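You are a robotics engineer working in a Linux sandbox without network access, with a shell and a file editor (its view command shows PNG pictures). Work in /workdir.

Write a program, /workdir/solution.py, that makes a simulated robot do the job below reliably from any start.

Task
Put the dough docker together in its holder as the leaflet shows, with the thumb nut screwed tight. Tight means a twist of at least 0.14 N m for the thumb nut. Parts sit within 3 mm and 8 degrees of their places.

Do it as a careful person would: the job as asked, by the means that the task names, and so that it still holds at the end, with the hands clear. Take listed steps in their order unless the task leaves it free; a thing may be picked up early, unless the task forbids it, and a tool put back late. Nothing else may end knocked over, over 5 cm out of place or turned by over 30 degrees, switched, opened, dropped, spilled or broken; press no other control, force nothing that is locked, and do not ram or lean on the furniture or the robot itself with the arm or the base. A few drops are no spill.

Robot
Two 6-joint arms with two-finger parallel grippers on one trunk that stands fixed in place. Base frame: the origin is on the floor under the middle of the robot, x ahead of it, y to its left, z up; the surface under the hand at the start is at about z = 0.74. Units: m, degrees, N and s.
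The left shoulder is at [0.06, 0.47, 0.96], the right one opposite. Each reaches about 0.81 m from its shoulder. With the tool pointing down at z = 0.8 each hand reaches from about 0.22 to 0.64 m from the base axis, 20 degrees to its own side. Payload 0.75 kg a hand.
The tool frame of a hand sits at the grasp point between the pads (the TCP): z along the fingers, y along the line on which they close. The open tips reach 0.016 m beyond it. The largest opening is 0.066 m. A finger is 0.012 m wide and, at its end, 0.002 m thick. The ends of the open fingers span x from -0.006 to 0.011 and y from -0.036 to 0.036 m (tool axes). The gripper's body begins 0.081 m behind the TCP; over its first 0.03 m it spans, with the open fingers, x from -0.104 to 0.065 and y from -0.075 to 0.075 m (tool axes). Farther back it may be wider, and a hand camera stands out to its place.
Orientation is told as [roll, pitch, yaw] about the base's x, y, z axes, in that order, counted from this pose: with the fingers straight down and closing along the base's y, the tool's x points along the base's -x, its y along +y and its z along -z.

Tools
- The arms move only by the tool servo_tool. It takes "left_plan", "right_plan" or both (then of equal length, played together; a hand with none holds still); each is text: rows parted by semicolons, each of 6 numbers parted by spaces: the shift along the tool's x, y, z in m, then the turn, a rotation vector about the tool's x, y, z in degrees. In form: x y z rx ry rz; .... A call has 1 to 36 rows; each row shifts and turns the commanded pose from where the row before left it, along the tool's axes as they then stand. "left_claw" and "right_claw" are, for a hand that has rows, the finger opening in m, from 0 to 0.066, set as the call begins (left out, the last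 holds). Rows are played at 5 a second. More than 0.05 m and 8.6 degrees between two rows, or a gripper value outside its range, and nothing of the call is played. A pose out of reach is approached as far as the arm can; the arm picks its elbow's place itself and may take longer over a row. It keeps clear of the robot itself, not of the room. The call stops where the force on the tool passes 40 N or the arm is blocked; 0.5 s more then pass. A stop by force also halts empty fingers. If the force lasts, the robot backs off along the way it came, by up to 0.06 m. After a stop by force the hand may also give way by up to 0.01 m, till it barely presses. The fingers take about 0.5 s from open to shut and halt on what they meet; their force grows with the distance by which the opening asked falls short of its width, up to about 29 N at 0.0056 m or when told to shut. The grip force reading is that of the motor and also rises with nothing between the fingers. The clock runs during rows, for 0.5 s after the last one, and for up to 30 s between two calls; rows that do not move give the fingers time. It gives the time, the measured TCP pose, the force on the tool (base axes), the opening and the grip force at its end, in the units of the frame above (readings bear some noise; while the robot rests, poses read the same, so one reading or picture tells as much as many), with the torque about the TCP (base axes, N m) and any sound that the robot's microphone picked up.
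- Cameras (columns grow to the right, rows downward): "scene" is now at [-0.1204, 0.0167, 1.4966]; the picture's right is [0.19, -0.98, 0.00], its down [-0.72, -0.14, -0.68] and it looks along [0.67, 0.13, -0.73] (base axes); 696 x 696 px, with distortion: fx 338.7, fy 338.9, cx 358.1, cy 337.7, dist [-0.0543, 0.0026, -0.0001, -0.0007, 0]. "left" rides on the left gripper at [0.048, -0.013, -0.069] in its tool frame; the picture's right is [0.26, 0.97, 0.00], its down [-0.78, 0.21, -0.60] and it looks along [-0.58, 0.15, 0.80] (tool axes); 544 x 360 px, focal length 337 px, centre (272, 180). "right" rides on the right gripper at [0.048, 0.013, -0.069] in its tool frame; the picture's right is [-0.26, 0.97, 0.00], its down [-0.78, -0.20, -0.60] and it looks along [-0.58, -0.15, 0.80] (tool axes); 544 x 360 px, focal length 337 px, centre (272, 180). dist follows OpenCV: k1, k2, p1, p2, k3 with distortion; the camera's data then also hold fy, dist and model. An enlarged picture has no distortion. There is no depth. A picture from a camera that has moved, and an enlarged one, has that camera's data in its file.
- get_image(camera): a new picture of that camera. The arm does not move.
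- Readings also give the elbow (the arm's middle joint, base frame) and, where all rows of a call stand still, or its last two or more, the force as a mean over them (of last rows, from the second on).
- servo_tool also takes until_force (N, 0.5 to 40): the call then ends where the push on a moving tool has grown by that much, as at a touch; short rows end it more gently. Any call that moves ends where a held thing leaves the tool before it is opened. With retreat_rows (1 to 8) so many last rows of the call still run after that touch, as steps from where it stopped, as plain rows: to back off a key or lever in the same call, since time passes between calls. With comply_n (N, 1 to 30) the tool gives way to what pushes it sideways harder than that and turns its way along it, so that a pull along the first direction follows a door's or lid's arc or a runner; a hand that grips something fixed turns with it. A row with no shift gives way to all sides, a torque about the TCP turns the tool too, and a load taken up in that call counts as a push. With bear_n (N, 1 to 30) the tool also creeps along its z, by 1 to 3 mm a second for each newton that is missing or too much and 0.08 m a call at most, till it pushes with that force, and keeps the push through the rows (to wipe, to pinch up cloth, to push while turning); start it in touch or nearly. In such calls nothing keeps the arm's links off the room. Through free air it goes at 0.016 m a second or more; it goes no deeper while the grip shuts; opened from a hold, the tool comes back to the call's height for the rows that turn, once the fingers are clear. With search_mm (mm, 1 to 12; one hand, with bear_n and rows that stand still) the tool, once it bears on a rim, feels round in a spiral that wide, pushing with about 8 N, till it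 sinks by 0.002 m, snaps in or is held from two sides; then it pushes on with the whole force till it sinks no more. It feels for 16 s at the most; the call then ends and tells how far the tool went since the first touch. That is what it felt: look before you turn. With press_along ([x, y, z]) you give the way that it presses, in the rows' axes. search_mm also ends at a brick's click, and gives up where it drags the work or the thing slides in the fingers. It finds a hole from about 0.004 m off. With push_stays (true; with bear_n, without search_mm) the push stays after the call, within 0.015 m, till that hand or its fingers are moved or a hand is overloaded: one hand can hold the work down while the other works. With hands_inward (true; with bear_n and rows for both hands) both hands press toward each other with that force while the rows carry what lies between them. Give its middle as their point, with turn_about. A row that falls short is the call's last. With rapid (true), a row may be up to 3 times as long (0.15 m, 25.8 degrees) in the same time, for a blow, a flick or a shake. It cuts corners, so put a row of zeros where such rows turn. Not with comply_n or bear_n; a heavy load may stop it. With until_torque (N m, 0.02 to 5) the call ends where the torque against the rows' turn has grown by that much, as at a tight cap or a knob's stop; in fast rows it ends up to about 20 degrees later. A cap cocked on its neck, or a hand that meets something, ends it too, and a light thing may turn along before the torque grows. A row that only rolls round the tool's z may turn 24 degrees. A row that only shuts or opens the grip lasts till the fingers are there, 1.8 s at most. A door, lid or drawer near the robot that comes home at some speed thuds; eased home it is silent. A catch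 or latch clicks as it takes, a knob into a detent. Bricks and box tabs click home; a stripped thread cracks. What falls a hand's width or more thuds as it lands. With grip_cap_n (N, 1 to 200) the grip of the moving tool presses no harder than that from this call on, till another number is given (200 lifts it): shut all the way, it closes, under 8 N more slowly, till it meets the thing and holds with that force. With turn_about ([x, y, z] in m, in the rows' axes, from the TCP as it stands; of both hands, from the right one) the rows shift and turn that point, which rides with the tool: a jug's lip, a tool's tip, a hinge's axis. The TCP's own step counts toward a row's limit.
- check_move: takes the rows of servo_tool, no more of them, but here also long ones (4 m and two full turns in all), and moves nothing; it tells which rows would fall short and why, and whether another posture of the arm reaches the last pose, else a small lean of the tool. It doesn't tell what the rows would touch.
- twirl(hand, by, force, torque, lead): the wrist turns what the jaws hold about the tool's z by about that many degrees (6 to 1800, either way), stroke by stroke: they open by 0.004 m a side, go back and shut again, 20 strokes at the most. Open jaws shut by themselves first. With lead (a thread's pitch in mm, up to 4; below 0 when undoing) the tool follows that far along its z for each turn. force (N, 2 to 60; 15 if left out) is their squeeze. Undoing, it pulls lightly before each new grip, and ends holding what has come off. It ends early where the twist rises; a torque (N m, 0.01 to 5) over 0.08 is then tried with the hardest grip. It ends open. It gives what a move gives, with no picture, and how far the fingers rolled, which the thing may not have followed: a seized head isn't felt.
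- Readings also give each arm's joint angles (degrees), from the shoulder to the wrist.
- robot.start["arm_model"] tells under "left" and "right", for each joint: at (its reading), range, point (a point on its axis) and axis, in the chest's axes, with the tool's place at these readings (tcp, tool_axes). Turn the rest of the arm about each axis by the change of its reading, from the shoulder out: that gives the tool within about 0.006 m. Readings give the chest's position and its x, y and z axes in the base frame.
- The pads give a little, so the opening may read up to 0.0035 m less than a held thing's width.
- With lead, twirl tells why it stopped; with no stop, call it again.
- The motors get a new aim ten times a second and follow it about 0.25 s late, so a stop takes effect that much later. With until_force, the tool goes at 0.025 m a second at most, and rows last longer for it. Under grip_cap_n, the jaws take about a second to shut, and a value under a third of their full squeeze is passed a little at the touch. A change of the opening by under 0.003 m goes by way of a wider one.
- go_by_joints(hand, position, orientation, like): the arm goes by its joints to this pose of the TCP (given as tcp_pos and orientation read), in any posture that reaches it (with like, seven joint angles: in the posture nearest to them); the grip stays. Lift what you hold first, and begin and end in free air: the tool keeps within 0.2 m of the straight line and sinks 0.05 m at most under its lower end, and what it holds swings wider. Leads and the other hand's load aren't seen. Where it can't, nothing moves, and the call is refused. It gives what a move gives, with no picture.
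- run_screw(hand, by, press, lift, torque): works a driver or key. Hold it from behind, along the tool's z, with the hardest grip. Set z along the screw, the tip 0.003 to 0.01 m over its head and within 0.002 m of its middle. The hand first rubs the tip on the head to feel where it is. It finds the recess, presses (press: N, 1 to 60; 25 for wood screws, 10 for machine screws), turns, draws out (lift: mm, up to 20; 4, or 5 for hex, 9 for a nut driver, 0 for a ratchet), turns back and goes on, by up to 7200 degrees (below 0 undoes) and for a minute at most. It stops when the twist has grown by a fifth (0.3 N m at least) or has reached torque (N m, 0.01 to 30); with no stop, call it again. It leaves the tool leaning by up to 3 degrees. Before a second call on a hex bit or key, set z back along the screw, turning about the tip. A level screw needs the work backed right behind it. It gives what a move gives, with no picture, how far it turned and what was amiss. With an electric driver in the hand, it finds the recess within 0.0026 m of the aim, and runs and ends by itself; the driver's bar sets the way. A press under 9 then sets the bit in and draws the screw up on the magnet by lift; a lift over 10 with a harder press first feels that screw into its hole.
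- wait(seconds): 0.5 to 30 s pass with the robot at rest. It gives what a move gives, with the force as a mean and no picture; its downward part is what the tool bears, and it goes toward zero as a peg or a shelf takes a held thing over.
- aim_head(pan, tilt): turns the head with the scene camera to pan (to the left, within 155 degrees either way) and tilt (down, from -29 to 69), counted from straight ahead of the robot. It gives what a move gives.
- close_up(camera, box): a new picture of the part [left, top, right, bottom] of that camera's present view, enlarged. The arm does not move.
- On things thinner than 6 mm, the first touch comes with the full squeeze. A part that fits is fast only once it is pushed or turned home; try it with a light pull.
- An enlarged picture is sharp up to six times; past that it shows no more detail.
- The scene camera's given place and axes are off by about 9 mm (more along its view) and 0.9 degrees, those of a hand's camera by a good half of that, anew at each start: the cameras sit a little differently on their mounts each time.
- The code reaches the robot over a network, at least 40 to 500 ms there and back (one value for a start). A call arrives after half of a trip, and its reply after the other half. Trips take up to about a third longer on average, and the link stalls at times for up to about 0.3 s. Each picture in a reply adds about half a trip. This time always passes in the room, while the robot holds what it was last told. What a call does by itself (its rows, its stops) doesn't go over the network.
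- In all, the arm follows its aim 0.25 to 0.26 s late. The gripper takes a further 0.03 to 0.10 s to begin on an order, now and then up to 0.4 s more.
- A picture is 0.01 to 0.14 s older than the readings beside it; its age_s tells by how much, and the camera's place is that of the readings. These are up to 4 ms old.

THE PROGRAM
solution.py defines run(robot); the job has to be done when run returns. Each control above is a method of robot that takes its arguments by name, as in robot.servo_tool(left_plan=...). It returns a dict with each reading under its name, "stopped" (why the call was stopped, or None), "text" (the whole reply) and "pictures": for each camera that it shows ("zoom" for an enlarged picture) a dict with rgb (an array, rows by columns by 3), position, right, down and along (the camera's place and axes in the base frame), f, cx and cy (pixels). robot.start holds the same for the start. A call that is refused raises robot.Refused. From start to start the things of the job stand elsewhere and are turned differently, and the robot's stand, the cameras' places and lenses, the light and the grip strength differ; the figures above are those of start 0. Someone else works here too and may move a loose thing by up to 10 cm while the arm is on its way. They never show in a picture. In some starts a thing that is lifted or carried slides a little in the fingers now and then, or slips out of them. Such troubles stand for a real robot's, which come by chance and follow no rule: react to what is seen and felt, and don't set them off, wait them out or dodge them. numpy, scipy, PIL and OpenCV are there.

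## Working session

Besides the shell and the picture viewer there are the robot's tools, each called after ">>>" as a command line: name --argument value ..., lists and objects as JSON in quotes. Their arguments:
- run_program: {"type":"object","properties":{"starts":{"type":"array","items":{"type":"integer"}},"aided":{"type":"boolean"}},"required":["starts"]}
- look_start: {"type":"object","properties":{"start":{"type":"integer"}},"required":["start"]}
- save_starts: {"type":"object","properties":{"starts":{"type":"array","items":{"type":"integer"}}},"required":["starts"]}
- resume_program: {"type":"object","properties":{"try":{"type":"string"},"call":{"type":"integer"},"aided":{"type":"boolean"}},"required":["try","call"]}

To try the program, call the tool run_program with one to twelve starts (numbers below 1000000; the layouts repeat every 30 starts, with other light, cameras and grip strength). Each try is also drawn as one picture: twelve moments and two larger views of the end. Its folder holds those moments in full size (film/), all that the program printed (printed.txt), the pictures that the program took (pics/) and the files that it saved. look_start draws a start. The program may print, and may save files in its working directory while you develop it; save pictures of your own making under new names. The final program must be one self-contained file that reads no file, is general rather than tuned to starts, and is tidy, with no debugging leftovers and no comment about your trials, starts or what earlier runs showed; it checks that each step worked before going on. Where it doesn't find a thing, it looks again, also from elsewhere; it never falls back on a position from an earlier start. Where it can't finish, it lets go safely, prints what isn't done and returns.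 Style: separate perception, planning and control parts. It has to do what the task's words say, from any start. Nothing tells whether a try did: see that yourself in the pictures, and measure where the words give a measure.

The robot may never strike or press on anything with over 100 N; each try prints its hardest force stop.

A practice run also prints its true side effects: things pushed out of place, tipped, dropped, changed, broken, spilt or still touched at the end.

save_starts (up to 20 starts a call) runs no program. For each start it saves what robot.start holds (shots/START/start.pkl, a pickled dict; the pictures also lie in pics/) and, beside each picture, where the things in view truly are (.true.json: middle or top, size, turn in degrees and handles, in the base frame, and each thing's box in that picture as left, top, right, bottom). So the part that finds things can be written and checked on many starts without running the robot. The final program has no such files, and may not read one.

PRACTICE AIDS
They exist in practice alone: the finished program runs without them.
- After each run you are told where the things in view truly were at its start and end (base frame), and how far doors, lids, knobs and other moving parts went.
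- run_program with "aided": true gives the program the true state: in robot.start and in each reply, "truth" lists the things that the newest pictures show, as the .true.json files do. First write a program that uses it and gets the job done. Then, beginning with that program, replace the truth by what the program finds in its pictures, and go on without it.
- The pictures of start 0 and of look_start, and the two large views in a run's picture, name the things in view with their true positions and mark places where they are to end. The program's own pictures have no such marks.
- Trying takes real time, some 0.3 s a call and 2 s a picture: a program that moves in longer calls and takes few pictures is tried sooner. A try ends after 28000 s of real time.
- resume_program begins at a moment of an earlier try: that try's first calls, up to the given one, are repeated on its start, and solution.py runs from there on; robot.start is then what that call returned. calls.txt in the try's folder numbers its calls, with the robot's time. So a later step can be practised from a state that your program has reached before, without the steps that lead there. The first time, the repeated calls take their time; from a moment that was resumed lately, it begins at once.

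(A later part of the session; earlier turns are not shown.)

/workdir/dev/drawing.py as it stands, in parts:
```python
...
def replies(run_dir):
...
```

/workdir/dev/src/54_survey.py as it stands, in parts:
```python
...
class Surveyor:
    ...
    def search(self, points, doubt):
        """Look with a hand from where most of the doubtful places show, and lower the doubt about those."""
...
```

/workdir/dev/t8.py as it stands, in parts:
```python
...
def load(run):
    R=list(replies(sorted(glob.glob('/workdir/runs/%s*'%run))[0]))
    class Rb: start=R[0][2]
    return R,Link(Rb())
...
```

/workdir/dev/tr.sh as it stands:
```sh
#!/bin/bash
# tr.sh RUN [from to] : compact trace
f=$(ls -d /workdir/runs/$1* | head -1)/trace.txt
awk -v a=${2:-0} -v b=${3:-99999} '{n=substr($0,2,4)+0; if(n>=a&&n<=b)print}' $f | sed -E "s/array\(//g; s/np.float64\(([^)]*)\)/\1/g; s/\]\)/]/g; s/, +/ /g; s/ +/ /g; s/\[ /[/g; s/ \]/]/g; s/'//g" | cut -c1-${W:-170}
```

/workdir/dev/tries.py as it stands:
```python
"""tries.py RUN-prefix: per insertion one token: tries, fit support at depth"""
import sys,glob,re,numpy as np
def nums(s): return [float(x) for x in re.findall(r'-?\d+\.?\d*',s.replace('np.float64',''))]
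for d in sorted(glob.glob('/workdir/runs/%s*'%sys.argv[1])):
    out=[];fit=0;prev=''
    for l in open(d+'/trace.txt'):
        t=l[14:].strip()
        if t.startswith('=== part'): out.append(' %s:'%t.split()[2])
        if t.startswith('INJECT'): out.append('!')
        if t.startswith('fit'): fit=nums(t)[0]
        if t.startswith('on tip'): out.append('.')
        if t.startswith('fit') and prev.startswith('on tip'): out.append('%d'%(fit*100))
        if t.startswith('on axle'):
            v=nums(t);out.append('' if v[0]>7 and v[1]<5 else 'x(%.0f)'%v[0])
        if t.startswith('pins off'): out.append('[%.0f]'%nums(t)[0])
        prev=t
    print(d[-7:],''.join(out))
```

```bash
cd /workdir; cat dev/calls.py dev/drops.py; python3 dev/tries.py 025 | tail -20
```

```text
"""calls.py RUN lo hi [-t]: readings of these calls"""
import sys,pickle,glob,numpy as np
d=sorted(glob.glob('/workdir/runs/%s*'%sys.argv[1]))[0];lo,hi=int(sys.argv[2]),int(sys.argv[3]);f=open(d+'/replies.pkl','rb')
for n in range(hi+1):
    try: name,a,r=pickle.load(f)
    except EOFError: break
    if n<lo: continue
    if isinstance(r,str): print(n,name,r);continue
    h='left' if 'left_plan' in a or a.get('hand')=='left' or a.get('camera')=='left' else 'right'
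    rows=a.get(h+'_plan','').count(';')+1
    print(n,name,h,rows,{k:v for k,v in a.items() if 'plan' not in k and k not in('hand','camera')},r.get('time'),*[r.get(h+'_'+k) for k in('tcp_pos','orientation','force','torque','width','gripper_force','joint angles')] if h+'_tcp_pos' in r else '',r.get('stopped') or '')
    if '-t' in sys.argv: print(r['text'])
import pickle,glob,re,sys,numpy as np
for d in sorted(sum([glob.glob('/workdir/runs/%s*'%a) for a in sys.argv[1:]],[])):
    L=open(d+'/trace.txt').readlines()
    if not any('left the tool' in l for l in L): continue
    f=open(d+'/replies.pkl','rb');E=[]
    while True:
        try: e=pickle.load(f)
        except EOFError: break
        if not isinstance(e[2],str): e[2].pop('pictures',None)
        E.append(e)
    for l in L:
        n=int(l[1:5]);t=l[14:].strip()
        if t.startswith('grip'): g=n;name=' '.join(t.split()[1:3])
        if t.startswith('STOP') and 'left the tool' in t:
            h='left' if 'left_plan' in E[n][1] else 'right';p0=np.array(E[g][2][h+'_tcp_pos']);p=np.array(E[n][2][h+'_tcp_pos'])
            after=None
            for e in E[n+1:n+40]:
                c=[x for x in (e[2].get('truth') or [] if isinstance(e[2],dict) else []) if x['name']==name and np.hypot(*(x['centre'][:2]-p[:2]))<.07]
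                if c: after=min(c,key=lambda x:np.hypot(*(x['centre'][:2]-p[:2])));break
            print(d[-11:],name,'call +%d'%(n-g),t[8:24],'dt %.1f'%(E[n][2]['time']-E[g][2]['time']),'moved',np.round((p-p0)*1000),'lands',after and (np.round((after['centre']-p)*1000)[:2],after['centre'][2],after['tilt']))
start60  0:..90 1:..69[-0] 2:..89 3:..68[1] 4:..92 5:..69[0] 6:..97 7:..65[1] 8:..94 9:..73[1] 10:..93 11:..66[0] 12:..92 13:....
start61  0: 0:..94 1:..75[0] 2:..80 3:..76[0] 4:..93 5:..72[-1] 6:..87 7:..75[0] 8:.89 9:..70[-0] 10:..81 11:..79[-0] 12: 12:..84 13:..
start63  0:..88 1:..72[-0] 2:..95 3: 3: 3:..77[0] 4:..82 5:..75[1] 6:..89 7:..72[-0] 8:.93 9:..75[0] 10:..87 11:..72[0] 12:..96 13:....
start65  0: 0:..96 1:..80[0] 2:...94 3:.x(4)..69[0] 4:..85 5:..69[0] 6:..77 7:..67[0] 8:..81 9: 9: 9:..73[-0] 10:..82 11:.71[-1] 12:..98 13:...
start66  0:..83 1:..69[0] 2:..96 3:..68[1] 4:..94 5:..75[0] 6:..95 7:.76[0] 8:..80 9:..70[0] 10:..88 11:..71[1] 12:.x(3).x(3).x(3) 12:..80 13:..
start67  0:..89 1:..76[0] 2:..83 3:.72[0] 4:..90 5:..74[-0] 6:..89 7:..74[0] 8:..92 9:..78[0] 10:..80 11:..68[0] 12:..86 13:.....
start68  0:..86 1:..64[1] 2:..87 3:..72[1] 4:..90 5:..71[0] 6:..88 7:..73[0] 8:..82 9:..72[0] 10:..83 11:..71[0] 12:..x(3)..88 13:...
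start69  0:..86 1:..70[-0] 2:..98 3:..70[0] 4:..92 5:..74[0] 6:..96 7:..75[0] 8:..85 9:..67[0] 10:..96 11:..68[-0] 12:..91 13:.
start72  0:..92 1: 1:..74[1] 2:..90 3:..76[0] 4:..96 5:..69[1] 6:..82 7:..70[0] 8:..84 9:..75[0] 10:..85 11:..77[-0] 12:..87 13:.
start73  0:..99 1:..x(4)..x(4)..x(5) 1:..70[-0] 2:.85 3:..73[1] 4: 4:.76 5:.x(1)..60[1] 6:..93 7:..63[0] 8:..95 9:..60[0] 10:..x(3).x(1)..x(2) 10:..72 11:..77[0] 12:..85 13:.
start76  0:..87 1:..69[1] 2:..87 3:..67[-0] 4:..89 5:..76[0] 6:..93 7: 7:..74[-0] 8:.55x(7).....16 8:..76 9:..78[0] 10:..82 11:..75[0] 12:..85 13:.
start78  0:..85 1: 1: 1:.69[-0] 2:...81 3:..74[0] 4:..99 5:..74[-0] 6:.100 7:..69[0] 8:..89 9:..80[1] 10:..81 11:..82[-0] 12:..97 13:... 13:.
```

```bash
cd /workdir; W=150; export W; dev/tr.sh 025_start78 112 170; echo; dev/tr.sh 025_start76 216 230; echo; dev/tr.sh 025_start72 116 130
```

```text
[112 298.9] tip 0.72 ([402.4 69.7 938.1] [0.3 -0.3 0.3] [1.8 1.5]) {face: 1.0 flanks: 0.64 cone: 0.5}
[113 298.9] fit end bush 0.98 ([1.4 -0.3 -0.3] [1.9 1.4] -0.0) {rim: 1.0 bore: 0.9}
[113 298.9] stack 1 0.2
[113 298.9] axle [402.7 70. 938.1] [1.3 1.6] q [-45.6 33.5 68.4 -10.8 61. -147.5]
[115 305.3] fit pin wheel 0.94 ([6.1 -6. -0.3] [0.4 0.5] -13.0) {pins: 0.9 exit: 1.0 rim: 0.97 bore: 1.0}
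[115 305.3] squared 2.0 0.0
[116 307.9] miss [-0.2 -0.7 -0.4] F [-1.7 1.3 1.5]
[117 307.9] fit pin wheel 0.81 ([-0.3 0. 0.] [0.4 2.5] -12.6) {pins: 0.8 exit: 0.23 rim: 0.85 bore: 1.0}
[118 309.5] miss [-0.7 1.2 -0.5] F [1.7 -0.9 1.0]
[119 310.6] miss [-1.3 0.3 -0.7] F [-1.9 0.7 1.0]
[120 311.8] miss [-0.3 0.5 -0.7] F [-3.3 0.9 2.1]
[121 312.9] deeper 1.5 [1.2 0.4 -1.5] [-4.0 1.5 2.0]
[122 314.1] deeper 3.0 [1.2 0.4 -1.9] [4.4 -0.2 13.9]
[123 316.6] grip pin wheel 32.5 17.3 [3.2 0.0 15.5]
[125 319.1] STOP stopped in row 3 (left hand): the held thing left the tool; the commanded pose is now the measured one F [-0.6 0.3 0.8] T [0.03 0.04 
[125 319.1] TROUBLE the left arm fell short: stopped in row 3 (left hand): the held thing left the tool; the commanded pose is now the measured one
[131 325.8] + thumb nut [333.3 12. 750.]
[131 325.8] + pin wheel [402.6 342.6 746.]
[131 325.8] + pin wheel [441. 166.6 746.]
[131 325.8] + pin wheel [338.2 245.1 746.]
[131 325.8] + wheel spacer [370.5 155.9 744.9]
[131 325.8] + pin wheel [516.2 19.1 746.]
[131 325.8] + wheel spacer [266.6 172.4 744.9]
[131 325.8] + pin wheel [554.6 371.9 746.]
[131 325.8] + wheel spacer [353. -242.6 744.9]
[131 325.8] + end bush [427.6 -171. 745.5]
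[131 325.8] + wheel spacer [214.4 -105. 744.9]
[131 325.8] + wheel spacer [203.3 123.6 744.9]
[131 325.8] + pin wheel [220.2 360.5 746.]
[131 325.8] survey 0 0 0 0
[131 325.8] === part 1 pin wheel [402.6 342.6 746.] left heading 0.0 tilt 20.0 station 105.7 0.0 cost 0.1
[134 337.9] tip 0.65 ([402.4 69.5 938.5] [-0.3 -0.5 0.5] [1.9 1.4]) {face: 1.0 flanks: 0.57 cone: 0.38}
[135 337.9] fit end bush 0.97 ([1.7 -0.7 -0.7] [1.8 1.3] 0.0) {rim: 1.0 bore: 0.85}
[135 337.9] stack 1 0.6
[135 337.9] axle [402.6 69.9 938.2] [1.3 1.6] q [-45.7 33.6 68.2 -10.7 61.4 -147.9]
[137 344.7] fit pin wheel 0.92 ([6.6 -6.1 -0.4] [0.2 0.2] -9.2) {pins: 0.83 exit: 1.0 rim: 0.99 bore: 1.0}
[137 344.7] squared 6.0 0.2
[138 347.3] miss [0.2 -0.4 -0.3] F [-3.5 1.3 1.0]
[139 347.3] fit pin wheel 0.82 ([-0.3 0.7 0.1] [0.8 1.] -8.9) {pins: 0.8 exit: 0.38 rim: 0.85 bore: 1.0}
[140 348.8] miss [1.9 -0.4 -0.5] F [0.5 -0.9 0.8]
[141 350.0] miss [-0.3 0.2 -0.1] F [-1.8 -0.5 1.3]
[142 351.1] deeper 1.5 [0.4 0.3 -1.6] [1.0 0.4 4.1]
[143 352.3] deeper 3.0 [0.4 0.3 -1.9] [4.3 0.6 12.7]
[144 354.9] grip pin wheel 32.5 17.8 [1.1 1.6 14.6]
[147 358.6] STOP stopped in row 2 (left hand): the held thing left the tool; the commanded pose is now the measured one F [1.1 0.3 -0.6] T [0.01 -0.04
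[147 358.6] TROUBLE the left arm fell short: stopped in row 2 (left hand): the held thing left the tool; the commanded pose is now the measured one
[153 365.2] + thumb nut [333.3 12. 750.]
[153 365.2] + pin wheel [399.5 339.1 746.]
[153 365.2] + pin wheel [338.2 245.1 746.]
[153 365.2] + pin wheel [441. 166.6 746.]
[153 365.2] + wheel spacer [353. -242.6 744.9]
[153 365.2] + pin wheel [516.2 19.1 746.]
[153 365.2] + pin wheel [554.6 371.9 746.]
[153 365.2] + wheel spacer [266.6 172.4 744.9]
[153 365.2] + wheel spacer [370.5 155.9 744.9]
[153 365.2] + end bush [427.6 -171. 745.5]
[153 365.2] + wheel spacer [214.4 -105. 744.9]
[153 365.2] + wheel spacer [203.3 123.6 744.9]
[153 365.2] + pin wheel [220.2 360.5 746.]
[153 365.2] survey 0 0 0 0
[153 365.2] === part 1 pin wheel [399.5 339.1 746.] left heading 0.0 tilt 20.0 station 105.7 0.0 cost 0.1
[156 376.5] tip 0.73 ([402. 69.6 937.5] [-0.6 -0.3 -0.7] [2.1 1.1]) {face: 1.0 flanks: 0.64 cone: 0.53}
[157 376.5] fit end bush 0.93 ([2.5 -1.4 0.4] [2.3 1.1] 0.0) {rim: 1.0 bore: 0.69}
[157 376.5] stack 1 -0.4
[157 376.5] axle [402.3 70. 937.9] [1.3 1.6] q [-45.7 33.7 67.7 -10.7 61.2 -147.6]
[159 382.9] fit pin wheel 0.89 ([6.4 -6.2 -0.5] [-0.9 2.2] -9.8) {pins: 0.81 exit: 0.85 rim: 0.96 bore: 1.0}
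[159 382.9] squared 6.0 0.8
[160 385.5] miss [-0.2 -0.6 0.3] F [1.2 0.1 1.3]
[161 385.5] fit pin wheel 0.81 ([1.4 -1.3 0.8] [-0.4 2.2] -9.7) {pins: 0.78 exit: 0.38 rim: 0.83 bore: 1.0}
[162 387.1] miss [-1.6 0.3 -0.2] F [-3.0 1.4 2.8]
[163 388.3] miss [0.8 0. -0.8] F [-3.0 0.9 1.5]
[164 389.4] miss [1.3 -0.1 -0.7] F [-2.0 0.3 0.9]
[166 391.8] deeper 1.5 [1.4 -0.6 -1.1] [2.8 -0.5 -0.3]
[167 392.9] deeper 3.0 [1.1 -0.5 -1.5] [2.5 -0.3 10.7]
[168 399.5] grip pin wheel 33.3 16.6 [1.6 -0.8 14.7]

[216 434.3] fit wheel spacer 0.87 ([0.6 -0.3 0.5] [-1.5 -1.7] -0.0) {rim: 1.0 foot: 0.43}
[216 434.3] stack 7 -0.5
[216 434.3] axle [446.5 20.1 931.1] [-2.3 -1.5] q [-44.7 45.2 51. -14.1 62.8 -145.2]
[219 445.2] fit pin wheel 0.77 ([3.1 0.4 -1.] [1.5 1.] -2.4) {bore: 1.0 rim: 0.86 pins: 0.71 exit: 0.08}
[219 445.2] squared 222.0 -0.6
[220 447.6] miss [-0.3 0.6 0.6] F [-3.6 2.4 0.9]
[221 447.6] fit pin wheel 0.75 ([-1.8 -2.6 0.5] [0.3 -2.4] -1.7) {bore: 1.0 rim: 0.71 pins: 0.66 exit: 1.0}
[222 449.4] miss [-0. 0.9 0.5] F [-3.7 2.8 1.5]
[223 450.4] miss [-0.9 -0. -0.4] F [0.5 -0.1 2.8]
[224 451.4] deeper 1.5 [-0.8 -0.1 -0.5] [-1.3 1.5 4.5]
[225 452.4] deeper 3.0 [1.7 -1.1 -0.6] [-1.9 1.8 9.1]
[226 454.6] grip pin wheel 32.1 18.7 [-0.6 1.0 11.5]
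[228 458.0] STOP stopped in row 4 (left hand): the held thing left the tool; the commanded pose is now the measured one F [-1.3 1.3 -0.9] T [-0.07 -0.
[228 458.0] TROUBLE the left arm fell short: stopped in row 4 (left hand): the held thing left the tool; the commanded pose is now the measured one

[116 265.4] tip 0.98 ([450.9 24.7 937.4] [4.6 -2.9 -2.2] [0.4 -1.]) {cone: 0.94 flanks: 1.0 face: 1.0}
[118 267.1] tip 0.86 ([451.3 24.3 938.9] [0.4 -0.4 1.5] [2.1 -1.5]) {cone: 0.59 flanks: 1.0 face: 1.0}
[119 267.1] fit end bush 0.97 ([4.4 -0.6 -1.2] [2.1 -1.6] -0.0) {bore: 0.89 rim: 1.0}
[119 267.1] stack 1 1.1
[119 267.1] axle [451.3 24. 938.3] [0.5 -1.3] q [47.2 50.2 43.4 15.2 60.2 148.6]
[121 275.4] fit pin wheel 0.83 ([11. 3.6 -5.5] [-3.1 -0.7] 5.9) {exit: 1.0 bore: 1.0 rim: 0.83 pins: 0.76}
[121 275.4] squared 81.0 0.1
[122 277.9] miss [0.5 0.1 0.2] F [-1.3 -3.9 1.4]
[123 277.9] fit pin wheel 0.8 ([1.1 0.1 0.7] [-3.1 -1.3] 6.1) {exit: 1.0 bore: 0.94 rim: 0.79 pins: 0.73}
[124 279.2] miss [0.1 0.5 0.9] F [-3.4 -2.5 1.9]
[125 280.3] miss [0.1 0.6 0.5] F [2.8 3.8 8.6]
[126 283.1] grip pin wheel 32.3 18.8 [1.6 3.1 12.9]
[128 286.6] STOP stopped in row 3 (right hand): the held thing left the tool; the commanded pose is now the measured one F [1.0 1.0 0.2] T [-0.05 0.06
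[128 286.6] TROUBLE the right arm fell short: stopped in row 3 (right hand): the held thing left the tool; the commanded pose is now the measured one
```

```bash
cd /workdir; cat dev/src/50_control.py
```

```text
# ======================================================================================
# Control: the link to the robot and the motion of one arm
# ======================================================================================

TOUCHING = 7.0


class Trouble(Exception):
    """A step did not work out."""


class Stopped(Trouble):
    """The robot ended a move early."""


class Link:
    """The robot's controls and its latest readings."""

    def __init__(self, robot):
        self.robot = robot
        self.start = self.readings = robot.start

    def order(self, control, **arguments):
        reply = getattr(self.robot, control)(**arguments)
        if "left_tcp_pos" in reply:
            self.readings = reply
        return reply


class Arm:
    """Moves one arm. A joint's friction makes it trail its command, so the command is sent that far ahead."""

    ROW_SHIFT, ROW_TURN, ROWS_A_CALL = 0.045, 8 * DEG, 36
    NOTICEABLE = vec(0.025, 0.025, 0.035, 0.08, 0.06, 0.15) * DEG

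    def __init__(self, link, hand):
        self.link, self.hand = link, hand
        self.kinematics = Kinematics(link.start["arm_model"][hand], vec(*link.start["chest position"]))
        self.command, self.aim = self.joints, self.pose
        self.direction, self.travelled = np.zeros(6), np.zeros(6)
        self.friction = vec((0.17, -0.2, 0.25, 0.2, 0.15, 0.2), (-0.17, -0.3, -0.55, -0.2, -0.45, -0.2)) * DEG
        self.command_known = False

    def reading(self, name):
        return self.link.readings[f"{self.hand}_{name}"]

    @property
    def pose(self):
        orientation = Rotation.from_euler("xyz", self.reading("orientation"), degrees=True).as_matrix()
        return Pose(vec(*self.reading("tcp_pos")), orientation @ TOOL_DOWN)

    @property
    def joints(self):
        return self.kinematics.inverse(self.pose)

    @property
    def opening(self):
        return self.reading("width")

    @property
    def push(self):
        """The upward force on the tool."""
        return self.reading("force")[2]

    @property
    def twist(self):
        """The torque on the tool about the vertical."""
        return self.reading("torque")[2]

    def lag(self, q, direction):
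        """By how much each joint trails its command when it has moved in that direction."""
        reach = norm((self.kinematics.forward(q).p - self.kinematics.shoulder)[:2])
        forward, backward = self.friction[0], self.friction[1] - vec(0, 4.45 * DEG * reach, 0, 0, 0, 0)
        return (forward + backward + direction * (forward - backward)) / 2

    def learn_friction(self):
        """After a move through free air, trim the lag to what the joints show."""
        surprise = np.clip(self.command - self.joints - self.lag(self.joints, self.direction), -0.4 * DEG, 0.4 * DEG)
        self.friction += 0.2 * surprise * vec(self.direction > 0, self.direction < 0) * (self.travelled > 1.5 * DEG)

    def synchronise(self):
        """Give the arm an absolute command where it stands, so that the command is known."""
        self.command = self.joints + self.lag(self.joints, 0)
        self.direction = np.zeros(6)
        self.aim = self.kinematics.forward(self.command)
        orientation = Rotation.from_matrix(self.aim.R @ TOOL_DOWN).as_euler("xyz", degrees=True)
        self.link.order("go_by_joints", hand=self.hand, position=self.aim.p.tolist(), orientation=orientation.tolist(),
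                        like=self.reading("joint angles"))
        self.command_known = True

    def row_to(self, pose):
        """A row that takes the tool's aim to that pose. It is rounded as the robot will, so that no error builds up."""
        step = self.aim.inverse() @ pose
        shift, rotation = step.p.round(4), (rotvec(step.R) / DEG).round(2)
        self.aim = self.aim @ Pose(shift, turn(rotation * DEG))
        return " ".join(f"{x:.4f}" for x in (*shift, *rotation))

    def play(self, commands, opening=None, rest=0, **options):
        """Send joint commands, one a row, as steps of the tool."""
        rows = []
        for q in commands:
            last, pose = self.aim, self.kinematics.forward(q)
            count = int(max(norm(pose.p - last.p) / self.ROW_SHIFT, norm(rotvec(last.R.T @ pose.R)) / self.ROW_TURN)) + 1
            rows += [self.row_to(last.toward(pose, (k + 1) / count)) for k in range(count)]
            self.command = q
        rows += ["0 0 0 0 0 0"] * rest
        if opening is not None:
            options[f"{self.hand}_claw"] = float(np.clip(opening, 0, FULL_OPENING))
        for first in range(0, len(rows), self.ROWS_A_CALL):
            options[f"{self.hand}_plan"] = ";".join(rows[first:first + self.ROWS_A_CALL])
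            reply = self.link.order("servo_tool", **options)
            if reply["stopped"] or "out of reach" in reply["text"]:
                note("STOP", reply["stopped"] or reply["text"][:300].replace("\n", "|"), "F", self.reading("force"), "T", self.reading("torque"))  #DEV
                self.command, self.command_known = self.joints, False
                raise Stopped(f"the {self.hand} arm fell short: {reply['stopped'] or 'out of reach'}")

    def follow(self, path, **options):
        """Take the joints through the path's angles."""
        self.play(self.commands_for(path), **options)

    def commands_for(self, path):
        if not self.command_known:
            self.synchronise()
        q, commands = self.joints, []
        extra = self.command - q - self.lag(q, self.direction)
        self.travelled = np.zeros(6)
        for target in path:
            moves = np.abs(target - q) > self.NOTICEABLE
            direction = np.where(moves, np.sign(target - q), self.direction)
            onward = direction == self.direction
            self.travelled = self.travelled * onward + moves * np.abs(target - q)
            extra = extra * onward * np.exp(-np.abs(target - q) / (3 * DEG))
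            sharp = np.abs(target - q) > (0.5 * DEG if commands else 0)
            if len(path) > 1 and (sharp & ~onward).any():
                commands.append(q + self.lag(q, direction) + extra)
            self.direction, q = direction, np.where(moves, target, q)
            commands.append(q + self.lag(q, direction) + extra)
        return commands

    def go_through(self, waypoints, **options):
        """Travel along straight lines between joint waypoints, about as fast as the rows allow."""
        fine = np.vstack([np.linspace(a, b, 20) for a, b in zip(waypoints, waypoints[1:])])
        poses = self.kinematics.forward(fine)
        turns = Rotation.from_matrix(poses.R[:-1].swapaxes(1, 2) @ poses.R[1:]).magnitude()
        rows = np.max([np.linalg.norm(np.diff(poses.p, axis=0), axis=1) / 0.036, turns / (7.2 * DEG),
                       np.abs(np.diff(fine, axis=0)).max(1) / (9 * DEG)], 0)
        times = np.r_[0, np.cumsum(rows + 1e-9)]
        ramp = vec(0.15, 0.4, 0.7)
        speeds = np.r_[ramp, np.ones(max(int(times[-1] - 2 * ramp.sum()) + 1, 0)), ramp[::-1]]
        stops = np.cumsum(speeds) / speeds.sum() * times[-1]
        self.follow(np.array([np.interp(stops, times, joint) for joint in fine.T]).T, **options)
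        self.learn_friction()

    def go_straight(self, pose, speed=0.1, via=(), **options):
        path = []
        for start, end in itertools.pairwise((self.pose, *via, pose)):
            length = max(norm(end.p - start.p), 0.15 * norm(rotvec(start.R.T @ end.R)))
            path += [self.kinematics.inverse(start.toward(end, share)) for share in eased(int(length / speed * 5) + 1)]
        self.follow(path, **options)

    def nudge(self, pose, point):
        """Make up a small miss of a point of the tool with the outer joints, which take finer steps."""
        q = self.joints
        here, probes = self.kinematics.forward(q), self.kinematics.forward(q + 1e-4 * np.eye(6)[2:])
        shifts = (probes.p + probes.R @ point - here.out(point)) / 1e-4
        turns = rotvec(probes.R @ here.R.T) / 1e-4
        lever = 0.01
        miss = np.r_[pose.out(point) - here.out(point), lever * rotvec(pose.R @ here.R.T)]
        self.follow([q + np.r_[0, 0, np.linalg.lstsq(np.c_[shifts, lever * turns].T, miss, rcond=None)[0]]], rest=1)

    def settle(self, pose, tolerance, point=FINGER_END, opening=None, slack=0.0):
        """Go straight to the pose and correct till that point of the tool is within the tolerance; give its miss.

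        The tool may stay higher or lower by the slack.
        """
        self.go_straight(pose, 0.08, rest=1, opening=opening)
        self.learn_friction()
        for _ in range(3):
            aim = pose.shifted(np.clip((self.pose.out(point) - pose.out(point))[2], -slack, slack) * UP)
            miss = norm(self.pose.out(point) - aim.out(point))
            note("   miss", mm(self.pose.out(point) - pose.out(point)), "F", self.reading("force"))  #DEV
            if miss < tolerance or self.push > TOUCHING:
                break
            if miss < 4 * MM:
                self.nudge(aim, point)
            else:
                self.go_straight(pose, 0.08, rest=1)
        return self.pose.out(point) - pose.out(point)

    def grip(self, opening, force=None, rest=4):
        with suppress(Stopped):
            self.play([], opening=opening, rest=rest, **({} if force is None else {"grip_cap_n": force}))


def eased(count):
    """Shares of a way, row by row, with a gentle start and end."""
    t = np.arange(1, count + 1) / count
    return (t + t * t * (3 - 2 * t)) / 2
```

```bash
cd /workdir; cat > dev/grips.py <<'E'
import pickle,glob,re,sys,numpy as np
for d in sorted(sum([glob.glob('/workdir/runs/%s*'%a) for a in sys.argv[1:]],[])):
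    L=open(d+'/trace.txt').readlines()
    f=open(d+'/replies.pkl','rb');E=[]
    while True:
        try: e=pickle.load(f)
        except EOFError: break
        if not isinstance(e[2],str): e[2].pop('pictures',None)
        E.append(e)
    for l in L:
        n=int(l[1:5]);t=l[14:].strip()
        if t.startswith('=== part'): tilt=re.search(r'tilt (\S+)',t).group(1)
        if t.startswith('grip pin wheel'):
            h='left' if 'left_plan' in E[n][1] else 'right'
            o=[];lost=''
            for k in range(n,n+5):
                r=E[k][2]
                if h+'_width' not in r: continue
                o.append('%.1f/%.0f'%(r[h+'_width']*1000,r[h+'_gripper_force']))
                if r['stopped']: lost='LOST +%d %s dz %.0f'%(k-n,r['stopped'][8:18],1000*(r[h+'_tcp_pos'][2]-E[n][2][h+'_tcp_pos'][2]));break
            R=E[n][2]
            print(d[-11:],n,h[0],'ori',R[h+'_orientation'][:2],'Fz %.0f'%R[h+'_force'][2],' '.join(o),lost)
E
python3 dev/grips.py 025 > /tmp/g.txt; wc -l /tmp/g.txt; cut -c5-120 /tmp/g.txt
```

```text
80 /tmp/g.txt
start60 129 l ori [0.3, 20.8] Fz 13 32.6/17 32.3/16 32.3/16 32.3/16 
start60 183 l ori [2.0, 24.0] Fz 12 32.1/18 32.1/18 32.1/18 32.1/18 32.1/18 
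start60 239 l ori [0.5, 20.8] Fz 7 32.3/18 32.1/18 32.1/18 32.1/18 
start60 290 l ori [2.1, 20.0] Fz 6 32.1/18 32.1/18 32.1/18 32.1/18 32.1/18 
start60 337 l ori [-1.6, 30.4] Fz 20 37.0/16 32.1/18 32.1/18 32.1/18 
start60 386 l ori [0.4, 33.7] Fz 15 33.4/16 32.3/18 32.3/17 32.1/18 
start61 139 l ori [0.4, 19.6] Fz 20 33.6/19 32.2/18 32.2/19 32.2/19 32.2/19 
start61 193 l ori [0.5, 19.8] Fz 16 32.2/19 32.2/18 32.2/18 32.2/19 
start61 243 l ori [0.5, 19.7] Fz 11 32.2/19 32.2/19 32.2/19 32.2/19 
start61 296 l ori [0.3, 28.9] Fz 14 32.2/17 32.2/17 32.2/17 32.2/19 
start61 348 l ori [-0.2, 21.6] Fz 8 32.2/19 32.2/19 32.2/19 32.2/18 
start61 392 l ori [0.5, 36.8] Fz 6 32.2/18 32.2/19 32.2/19 32.2/19 32.2/19 
start63 84 r ori [-2.0, 33.5] Fz 9 32.3/18 32.3/18 32.3/19 32.0/18 
start63 167 l ori [-0.9, 36.7] Fz 8 32.6/19 32.3/18 33.0/0 0.0/20 LOST +3 in row 3 ( dz 55
start63 191 l ori [0.7, 26.0] Fz 10 32.3/18 32.3/17 32.3/17 32.0/20 32.0/20 
start63 236 l ori [0.4, 25.3] Fz 12 32.3/19 32.3/19 32.3/18 32.3/18 
start63 287 l ori [-0.1, 24.7] Fz 19 32.6/19 32.3/18 32.3/18 32.3/18 
start63 344 l ori [-1.3, 25.4] Fz 9 32.0/19 32.0/19 32.0/18 32.0/18 
start63 401 l ori [-0.9, 35.9] Fz 9 32.6/19 32.3/18 32.3/17 32.3/18 
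start65 75 r ori [1.3, -21.9] Fz 12 32.9/16 32.1/20 32.1/20 32.1/20 31.9/20 
start65 124 l ori [0.0, 26.2] Fz 13 32.3/17 32.1/17 32.1/17 32.1/17 32.1/18 
start65 177 l ori [1.9, 26.7] Fz 12 32.3/18 32.1/17 32.1/17 32.1/17 
start65 236 r ori [2.0, 22.7] Fz 7 32.1/17 32.1/18 32.1/18 32.1/18 
start65 287 r ori [-1.8, 16.3] Fz 13 32.3/18 32.1/17 32.1/17 32.1/17 32.1/17 
start65 355 l ori [0.9, 26.0] Fz 21 32.7/17 0.0/8 LOST +1 in row 3 ( dz 15
start65 381 l ori [1.4, 26.0] Fz 18 32.1/17 32.1/17 32.1/17 32.1/18 
start65 444 l ori [0.9, 24.5] Fz 9 32.1/17 32.1/18 32.1/18 32.1/18 
start66 135 l ori [3.7, 18.2] Fz 12 33.7/16 32.2/17 32.2/17 32.0/17 
start66 178 l ori [3.5, 20.0] Fz 11 32.6/17 32.2/17 32.2/16 32.2/16 
start66 233 l ori [0.7, 21.5] Fz 19 35.3/16 32.2/16 32.2/16 32.2/16 
start66 286 l ori [2.6, 18.8] Fz 9 32.4/17 32.2/17 32.2/16 32.2/17 
start66 359 l ori [3.1, 23.3] Fz 11 32.0/18 32.0/17 32.0/18 32.0/17 
start66 411 l ori [2.6, 12.4] Fz 8 32.2/18 32.2/18 32.0/18 32.0/17 
start67 77 r ori [-1.9, 32.4] Fz 5 32.2/18 32.2/19 32.4/1 32.2/19 
start67 134 r ori [-2.7, 32.5] Fz 8 32.2/19 32.2/19 32.2/18 32.2/18 
start67 190 l ori [2.8, 22.8] Fz 22 35.0/17 32.2/19 32.2/18 32.2/18 32.2/18 
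start67 244 l ori [-1.4, 26.2] Fz 10 32.3/18 32.2/18 32.2/19 32.2/19 
start67 296 l ori [0.5, 30.2] Fz 6 32.2/18 32.2/19 32.2/18 32.2/18 
start67 347 r ori [-0.5, 38.9] Fz -0 32.2/19 32.2/19 32.2/18 32.2/18 
start68 93 r ori [-0.5, 16.3] Fz 13 32.9/17 32.2/17 32.2/17 32.2/17 
start68 138 r ori [3.0, 24.9] Fz 11 32.1/18 32.1/19 32.1/18 32.1/18 
start68 186 l ori [3.8, 25.9] Fz 16 35.0/18 32.2/18 32.2/18 32.1/18 32.1/18 
start68 241 l ori [2.3, 24.8] Fz 11 32.4/18 32.2/17 32.2/17 32.2/17 
start68 289 l ori [1.4, 26.8] Fz 8 32.1/18 32.1/18 32.1/18 32.1/18 32.1/17 
start68 343 l ori [3.1, 26.7] Fz 8 32.2/19 32.2/18 32.2/18 32.1/18 
start69 73 l ori [0.4, 20.4] Fz 12 32.2/19 32.2/19 32.2/18 32.2/18 
start69 120 l ori [0.0, 20.0] Fz 17 32.5/19 32.2/19 32.2/18 32.2/18 
start69 165 l ori [1.3, 20.0] Fz 12 32.5/18 32.2/17 32.2/17 32.2/18 
start69 213 l ori [0.6, 20.2] Fz 13 32.8/17 32.2/15 32.2/15 31.9/20 
start69 268 l ori [-1.1, 24.6] Fz 6 32.2/18 32.2/19 32.2/18 32.2/18 32.2/18 
start69 323 r ori [0.8, 40.7] Fz 6 32.2/18 32.2/18 32.2/18 32.2/18 
start72 126 r ori [-3.3, 28.7] Fz 13 32.3/19 32.1/18 0.0/16 LOST +2 in row 3 ( dz 56
start72 146 r ori [-3.1, 28.4] Fz 16 32.5/19 32.3/18 32.1/18 32.1/18 
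start72 197 l ori [-0.6, 20.8] Fz 8 32.1/19 32.1/19 32.1/18 32.1/19 
start72 241 l ori [-1.0, 18.6] Fz 10 32.5/19 32.1/18 32.1/18 32.1/18 
start72 286 l ori [2.2, 20.5] Fz 13 32.5/18 32.1/18 32.1/17 32.0/19 
start72 337 l ori [-3.7, 26.1] Fz 6 32.1/19 32.1/18 32.1/19 32.1/19 32.1/18 
start72 390 l ori [-1.6, 33.7] Fz 10 32.3/19 32.3/19 32.1/18 32.1/18 
start73 98 r ori [9.6, 33.9] Fz 10 32.4/18 32.4/18 32.4/18 32.4/18 
start73 145 l ori [3.0, 18.3] Fz 20 32.4/19 32.4/17 32.4/18 32.0/17 
start73 194 l ori [4.3, 18.1] Fz 12 32.4/18 32.0/19 32.0/19 32.0/19 
start73 256 l ori [0.9, 23.8] Fz 9 32.0/18 32.0/18 32.0/19 32.0/19 32.0/19 
start73 315 l ori [-1.5, 28.3] Fz 9 32.4/18 32.4/18 32.0/18 32.0/18 
start73 370 l ori [-0.5, 29.1] Fz 10 32.0/19 32.0/19 32.0/19 32.0/19 
start73 474 l ori [-0.6, 33.3] Fz 7 32.4/19 32.4/19 32.4/19 32.4/19 32.4/19 
start76 72 r ori [-3.4, 32.6] Fz 8 32.1/19 32.1/20 32.1/19 32.1/18 
start76 123 l ori [-2.8, 29.0] Fz 12 32.5/20 32.2/18 32.2/18 32.1/18 
start76 173 l ori [1.3, 25.4] Fz 13 32.1/18 32.1/17 32.1/18 32.1/18 
start76 226 l ori [-0.6, 25.4] Fz 12 32.1/19 32.1/18 0.0/26 LOST +2 in row 4 ( dz 60
start76 251 l ori [-0.6, 24.7] Fz 9 32.1/19 32.1/19 32.1/18 32.1/19 32.1/19 
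start76 365 l ori [-0.3, 25.5] Fz 11 32.1/19 32.1/19 32.1/19 32.1/19 
start76 423 l ori [0.1, 26.2] Fz 10 32.1/18 32.1/18 32.1/18 32.1/18 
start78 123 l ori [-1.6, 20.2] Fz 16 32.5/17 32.8/0 0.0/22 LOST +2 in row 3 ( dz 24
start78 144 l ori [-0.7, 20.5] Fz 15 32.5/18 32.2/17 26.6/0 0.0/24 LOST +3 in row 2 ( dz 58
start78 168 l ori [-2.4, 19.5] Fz 15 33.3/17 32.2/18 32.2/18 32.2/17 
start78 214 l ori [-0.5, 20.5] Fz 20 33.0/17 32.2/18 32.2/18 32.2/17 
start78 257 l ori [0.0, 22.0] Fz 12 32.5/18 32.2/17 32.2/16 32.2/17 
start78 310 l ori [0.5, 16.6] Fz 8 32.2/18 32.2/18 32.2/18 32.2/18 32.2/18 
start78 365 l ori [-2.0, 30.6] Fz 18 34.2/17 32.2/18 32.2/17 32.2/16 
start78 419 l ori [0.7, 37.1] Fz 10 32.2/18 32.2/18 32.2/18 32.2/17 
```

```bash
cd /workdir; W=140; export W; dev/tr.sh 025_start73 82 160 | grep -v "^\[[0-9]* [0-9.]*\] + "
```

```text
[84 175.4] tip 0.95 ([453.9 28.3 940.2] [9.3 -2. 0.9] [-2.8 -1.8]) {flanks: 1.0 face: 1.0 cone: 0.84}
[86 176.9] tip 0.84 ([454. 27.7 940.2] [0.1 -0.6 0.1] [1. 0.1]) {flanks: 1.0 face: 1.0 cone: 0.53}
[87 176.9] fit end bush 0.82 ([11.4 5.6 -0.5] [1. -0.] -0.0) {bore: 0.53 rim: 1.0}
[87 176.9] stack 1 0.8
[87 176.9] axle [453.1 27.2 940.] [-3. -1.9] q [47.1 51.9 39.6 15.6 62.7 147.3]
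[89 181.3] fit pin wheel 0.91 ([12. 2.9 -5.2] [-4.7 -1.6] 5.3) {pins: 0.88 bore: 1.0 rim: 0.9 exit: 0.91}
[89 181.3] squared 291.0 0.7
[90 183.7] miss [1.5 1.1 1.7] F [2.3 0.7 1.5]
[91 185.3] miss [-1.2 -0.5 -1.4] F [0.1 -0.2 1.2]
[92 185.3] fit pin wheel 0.52 ([4. -6.5 0.] [-8. -10.4] 4.5) {pins: 0.48 bore: 0.72 rim: 0.53 exit: 0.25}
[93 187.1] miss [-0.1 1.8 1.4] F [0.6 0.5 1.3]
[94 188.1] miss [0.5 -0. 0.2] F [0.6 1.3 1.7]
[95 189.1] deeper 1.5 [1.2 0.3 -0.6] [-4.3 -3.4 4.3]
[96 190.2] deeper 3.0 [1.5 1.1 -1.1] [-2.5 -2.9 4.6]
[97 191.3] deeper 4.5 [1.2 2.3 -1.3] [1.0 -1.9 7.4]
[98 194.1] grip pin wheel 32.4 18.4 [0.3 -1.1 9.5]
[102 200.9] fit pin wheel 0.69 ([0.9 1.4 -2.4] [0. 2.] 0.1) {pins: 0.64 bore: 0.56 rim: 0.75 exit: 1.0}
[103 202.4] miss [-0.4 0.1 1.4] F [6.2 5.4 -0.1]
[104 204.1] on tip [0.4 0.9 -3.3] [1.1 -1.1 5.8]
[105 205.5] on tip [1.6 2.2 -3.8] [1.7 1.1 10.7]
[105 205.5] on axle 3.8 2.7
[107 207.3] fit pin wheel 0.72 ([-0.4 -0.2 0.3] [-3.1 2.] -0.6) {pins: 0.75 bore: 0.47 rim: 0.79 exit: 0.86}
[108 209.2] miss [-0.6 0. -1.1] F [4.9 5.2 -0.5]
[109 210.8] on tip [1.5 -0.2 -3.2] [1.4 0.1 4.5]
[110 212.2] on tip [1.9 1.4 -3.6] [0.4 -0.3 10.0]
[110 212.2] on axle 3.6 2.4
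[112 214.1] fit pin wheel 0.77 ([0.3 0.2 -1.1] [-3. 0.7] 0.9) {pins: 0.66 bore: 0.94 rim: 0.74 exit: 1.0}
[113 216.0] miss [-0. 0.4 -1.7] F [0.3 0.9 1.8]
[114 217.4] on tip [0.9 -0.2 -4.4] [0.9 -0.5 5.3]
[115 218.8] on tip [1.3 0. -4.6] [0.2 -1.9 8.9]
[115 218.8] on axle 4.6 1.3
[116 220.4] TROUBLE the pin wheel does not go on the axle
[120 228.4] lower 6.0 [-0.3 -0.2 6.] [-1.4 -3.1 2.0]
[121 229.4] lower 3.5 [-0.2 -0.2 3.4] [-1.7 -3.2 1.5]
[122 230.4] lower 1.0 [0.6 -0.1 1.9] [-1.1 -2.4 2.0]
[123 231.4] lower -1.5 [0.6 1.1 -1.] [-0.8 -3.5 1.1]
[124 232.4] lower -4.0 [-0.6 -0.9 -5.3] [1.4 1.2 2.7]
[125 233.4] lower -6.5 [-0.2 -0.5 -5.2] [-2.9 -4.2 4.4]
[126 234.5] lower -9.0 [1.1 1.7 -6.] [-2.0 -3.2 5.5]
[130 238.5] fit pin wheel 0.84 ([2.3 0.1 0.8] [-5.4 0.2] 2.5) {pins: 0.82 bore: 0.81 rim: 0.85 exit: 1.0}
[132 249.3] === part 1 pin wheel [275.8 202.4 746.] left heading 0.0 tilt 20.0 station 105.6 0.0 cost 0.1
[135 256.0] tip 0.7 ([455.4 23.6 927.] [5.2 1.9 1.5] [0.1 -4.6]) {flanks: 0.71 face: 0.75 cone: 0.62}
[137 257.6] tip 0.77 ([455.4 24. 926.2] [-0.1 0.4 -0.9] [0.3 -4.6]) {flanks: 0.93 face: 0.66 cone: 0.75}
[138 257.6] fit end bush 0.97 ([2.6 -1.3 2.4] [0.7 -4.6] -0.0) {bore: 0.87 rim: 1.0}
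[138 257.6] stack 1 -2.5
[138 257.6] axle [455.6 22.8 927.4] [-0.6 -4.2] q [-45.1 50.1 42.6 -10.3 70.4 -148.8]
[140 263.6] fit pin wheel 0.86 ([8.6 5.4 -3.2] [-0.8 -3.3] -3.1) {pins: 0.79 bore: 0.75 rim: 0.99 exit: 1.0}
[140 263.6] squared 12.0 0.1
[141 265.9] miss [0.4 -0.1 -1.2] F [1.8 -0.7 2.7]
[142 265.9] fit pin wheel 0.81 ([-0.8 1.8 0.9] [-0.9 -3.8] -2.9) {pins: 0.8 bore: 0.5 rim: 0.93 exit: 1.0}
[143 267.2] miss [0. 0.5 0.7] F [0.2 -0.8 2.3]
[144 268.2] deeper 1.5 [0.5 -0.2 -0.] [1.3 1.8 12.8]
[145 272.4] grip pin wheel 32.4 19.2 [1.4 2.7 20.1]
[149 280.3] fit pin wheel 0.75 ([0.3 -1.7 0.2] [1.1 -5.3] -0.2) {pins: 0.69 bore: 1.0 rim: 0.62 exit: 1.0}
[150 282.2] miss [-0. -0.1 0.4] F [5.6 -5.8 0.6]
[151 283.8] on tip [0.4 1. -7.3] [0.9 -1.7 2.0]
[152 284.8] on tip [-0.6 0.4 -12.5] [0.9 -0.7 2.1]
[153 284.8] fit pin wheel 0.7 ([0.3 -0.5 0.8] [-1.2 -0.5] 0.6) {pins: 0.77 bore: 1.0 rim: 0.51 exit: 0.42}
[153 284.8] on axle 11.8 0.5
[153 284.8] pins off -0.0
[154 287.1] down [-2. 0.2 -72.6] [-0.1 0.4 2.1] 32.0
[156 290.6] === part 2 wheel spacer [280.3 22.8 744.9] left heading 30.0 tilt 20.0 station 155.0 0.0 cost 0.2
[160 305.0] tip 0.78 ([457. 22.9 929.4] [1.5 0.1 2.1] [0.1 -4.3]) {flanks: 0.89 face: 0.69 cone: 0.78}
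```

```bash
cd /workdir; cat dev/src/24_cameras.py
```

```text
# ---- The cameras ---------------------------------------------------------------------

RECOGNISED = 0.5


def zoom_box(view, pixel, half):
    """A box of the picture's shape that holds `half` pixels to each side of the pixel, as far as it can."""
    size = view.size * np.clip(2 * half / view.size[1], 1 / 6, 1)
    corner = np.clip(pixel - size / 2, 0, view.size - size)
    return [int(round(x)) for x in (*corner, *(corner + size))]


class SceneCamera:
    """The camera on the head. Its given place is corrected once a hand has found the holder."""

    TILE = 180

    def __init__(self, link):
        self.link = link
        self.correction = ORIGIN

    def _view(self, picture):
        return View(picture, self.correction @ View.given_pose(picture))

    def aim(self, pan):
        self.link.order("aim_head", pan=float(pan / DEG), tilt=50.0)

    def whole(self):
        return self._view(self.link.order("get_image", camera="scene")["pictures"]["scene"])

    def close(self, whole, pixel, half):
        return self._view(self.link.order("close_up", camera="scene", box=zoom_box(whole, pixel, half))["pictures"]["zoom"])

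    def tiles(self, whole, points):
        """Enlarged pictures that together show these points."""
        pixels = np.clip(whole.project(points), 0, whole.size)
        low, high = pixels.min(0), pixels.max(0)
        middles = [np.linspace(a + self.TILE / 2, b - self.TILE / 2, int(np.ceil((b - a - 40) / (self.TILE - 30))))
                   for a, b in zip(low, high)]
        return [self.close(whole, vec(*middle), self.TILE / 2) for middle in itertools.product(*middles)]

    def shown_count(self, holder, least, most):
        """How many parts the axle shows, of so many that it may bear."""
        whole, middle = self.whole(), holder.p + stack_height(least) * UP
        view = self.close(whole, whole.project(middle), 0.08 * whole.scale(middle))
        return next((count for count in range(most, least, -1) if shows_on_axle(view, holder, count)), least)


class HandCamera:
    """Places in its views are as the arm's readings have them, so they are exact relative to the fingers."""

    def __init__(self, link, arm):
        self.link, self.arm = link, arm
        self.lens = link.start["pictures"][arm.hand]
        self.given_mount = self.mount = arm.pose.inverse() @ View.given_pose(self.lens)

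    def _view(self, picture):
        view = View(picture, View.given_pose(picture) @ self.given_mount.inverse() @ self.mount)
        view.tool, view.opening = view.pose @ self.mount.inverse(), self.arm.opening
        return view

    def outlook(self, tool):
        """The camera's geometry with the tool at that pose."""
        view = View(self.lens, tool @ self.mount)
        view.tool, view.opening = tool, FULL_OPENING
        return view

    def whole(self):
        return self._view(self.link.order("get_image", camera=self.arm.hand)["pictures"][self.arm.hand])

    def close(self, point, radius):
        outlook = self.outlook(self.arm.pose)
        box = zoom_box(outlook, outlook.project(point), radius * outlook.scale(point))
        return self._view(self.link.order("close_up", camera=self.arm.hand, box=box)["pictures"]["zoom"])

    def calibrate(self):
        """Find where the camera sits on the hand from the outline of the open fingers."""
        view = self.whole()
        view.pose = self.given_mount
        shape = fingers_shape(view.opening)
        guesses = [Pose(depth * view.pose.axis) for depth in np.arange(-18, 19, 3) * MM]
        guess = slide_outline(view, shape, "shade", guesses, 20 * MM, 0.4 * MM)[0]
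        fit = fit_outline([view], shape, "shade", guess, [6 * MM] * 3 + [0.006] * 3, vec(3, 2, 1, 0.7, 0.7) * MM,
                          prior=ORIGIN, pivot=view.pose.p, tolerance=0.15 * MM)
        self.mount = fit.pose.inverse() @ self.given_mount
        return fit.support > 0.7

    def locate(self, kind, guess, doubt, yaw_known=True, hidden=None):
        """The pose of a part that lies within `doubt` of the guess, or None."""
        view, shape = self.close(guess.p, kind.radius + kind.height / 3 + doubt), part_shape(kind)
        hidden = hidden or behind_fingers

        def fitter(pose):
            return fit_outline([view], shape, kind.channel, pose, [doubt] * 3 + [0.07, 0.07, 0.2],
                               vec(2, 1.2, 0.7, 0.5, 0.5) * MM, hidden=hidden, tolerance=max(0.25 * MM, doubt / 40))

        ray = unit(guess.p - view.pose.p)
        yaws = [0] if yaw_known else kind.yaws
        guesses = [Pose(guess.p + k * doubt * ray, guess.R @ rot_z(yaw)) for k in (0, -0.6, 0.6) for yaw in yaws]
        fit = best_fit(slide_outline(view, shape, kind.channel, guesses, doubt, max(0.4 * MM, doubt / 20), hidden), fitter, 0.8)
        note("   fit", kind.name, round(fit.support, 2), fit.pose and (mm(fit.pose.p - guess.p), dg(fit.pose.axis[:2]), dg(wrap(fit.pose.yaw, kind.period or 0.001))), {k: round(v, 2) for k, v in fit.groups.items()})  #DEV
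        show(kind.name[-6:], view, shape, fit.pose, hidden, "%.2f" % fit.support)  #DEV
        return fit.pose if fit.support > RECOGNISED else None

    def locate_tip(self, guess, doubt, bare):
        """The pose of the axle's tip, which lies within `doubt` of the guess, or None."""
        view, shape = self.close(guess, 2 * AXLE_RADIUS + doubt), axle_shape(bare)

        def fitter(pose):
            return fit_outline([view], shape, "grey", pose, [12 * MM] * 3 + [0.05, 0.05, 0.001], vec(1, 1, 0.6, 0.4, 0.4) * MM,
                               hidden=behind_fingers, tolerance=0.15 * MM)

        guesses = [Pose(guess + k * min(doubt, 15 * MM) * unit(guess - view.pose.p)) for k in (0, -0.4, 0.4, -0.8, 0.8)]
        matches = [slide_outline(view, each, "grey", guesses, doubt, 0.25 * MM, behind_fingers, faint=3) for each in (shape, tip_shape)]
        fit = best_fit([pose for pair in zip(*matches) for pose in pair], fitter, 0.8, 10)
        note("   tip", round(fit.support, 2), fit.pose and (mm(fit.pose.p), mm(fit.pose.p - guess), dg(fit.pose.axis[:2])), {k: round(v, 2) for k, v in fit.groups.items()})  #DEV
        show("tip", view, shape, fit.pose, behind_fingers, "%.2f" % fit.support)  #DEV
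        return fit.pose if fit.support > 0.6 and fit.groups.get("face", 0) > 0.45 else None

    def locate_top(self, tip, count, doubt):
        """The pose of the uppermost of so many parts under that tip, or None."""
        kind, bare = ASSEMBLY[count - 1], AXLE_TOP - stack_height(count)
        axle = Solid(Pose(tip.p - bare / 2 * tip.axis, tip.R), vec(5.5 * MM, 5.5 * MM, bare / 2), True)
        return self.locate(kind, Pose(tip.p - top_drop(count) * tip.axis, tip.R), doubt, False, behind(axle))

    def locate_axle(self, guess, doubt, count):
        """The pose of the axle's tip, or None. Where the tip is faint, a part just under it will do."""
        tip = self.locate_tip(guess, doubt, AXLE_TOP - stack_height(count))
        if tip is None and count == len(STACK):
            top = self.locate_top(Pose(guess), count, doubt)
            return top and Pose(top.p + top_drop(count) * top.axis, turn_between(UP, top.axis))
        return tip

    def locate_stack(self, tip, count):
        """The tip's pose, refined by the uppermost of so many parts on the axle; None if that one does not show."""
        drop = top_drop(count)
        top = self.locate_top(tip, count, 5 * MM + 0.06 * drop) or self.locate_top(Pose(tip.p), count, 5 * MM + 0.16 * drop)
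        note("   stack", count, top and mm(norm(tip.p - top.p) - drop))  #DEV
        if top is None or abs(norm(tip.p - top.p) - drop) > 8 * MM:
            return None
        axis = unit(drop * (tip.p - top.p) + 0.04 ** 2 * top.axis)
        ray = unit(tip.p - (self.arm.pose @ self.mount).p)
        return Pose(tip.p + 0.6 * ((top.p + drop * axis - tip.p) @ ray) * ray, turn_between(UP, axis))

    def trued(self, place, upright):
        """Where the readings will have a seen place once the fingers are there.

        The hand truly leans some degrees against its readings, which shows in how upright things appear.
        """
        pivot = self.arm.pose.out(FINGER_END)
        return pivot + turn_between(upright, UP) @ (place - pivot)


def behind_fingers(view, pixels):
    """Which pixels of a hand camera's view the fingers cover."""
    covered = np.zeros(len(pixels), bool)
    for side in (1, -1) if view.tool is not None else ():
        corners = view.project(view.tool.out(finger_corners(view.opening, side)))
        covered |= inside_hull(corners, pixels, 0.4 * MM * view.scale(view.tool.p))
    return covered


def behind(solid):
    """A test for the pixels that the fingers or that solid cover."""
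    def covered(view, pixels):
        return behind_fingers(view, pixels) | inside_hull(view.project(solid.corners()), pixels)
    return covered


def in_sight(view, points, solids=()):
    """Which points show in the view, with neither the fingers nor one of the solids before them."""
    pixels = view.project(points)
    clear = view.shows(pixels, 10) & (view.pose.into(points)[:, 2] > 0)
    if view.tool is not None:
        clear[clear] = ~behind_fingers(view, pixels[clear])
    for solid in solids:
        corners = solid.corners()
        if clear.any() and view.pose.into(corners)[:, 2].min() > 0:
            clear[clear] = ~inside_hull(view.project(corners), pixels[clear])
    return clear


def inside_hull(corners, pixels, margin=0.0):
    hull = cv2.convexHull(corners.astype(np.float32), clockwise=False)[:, 0]
    along = unit(np.roll(hull, -1, 0) - hull)
    off = pixels[:, None] - hull
    return (along[:, 0] * off[..., 1] - along[:, 1] * off[..., 0] > -margin).all(1)
```

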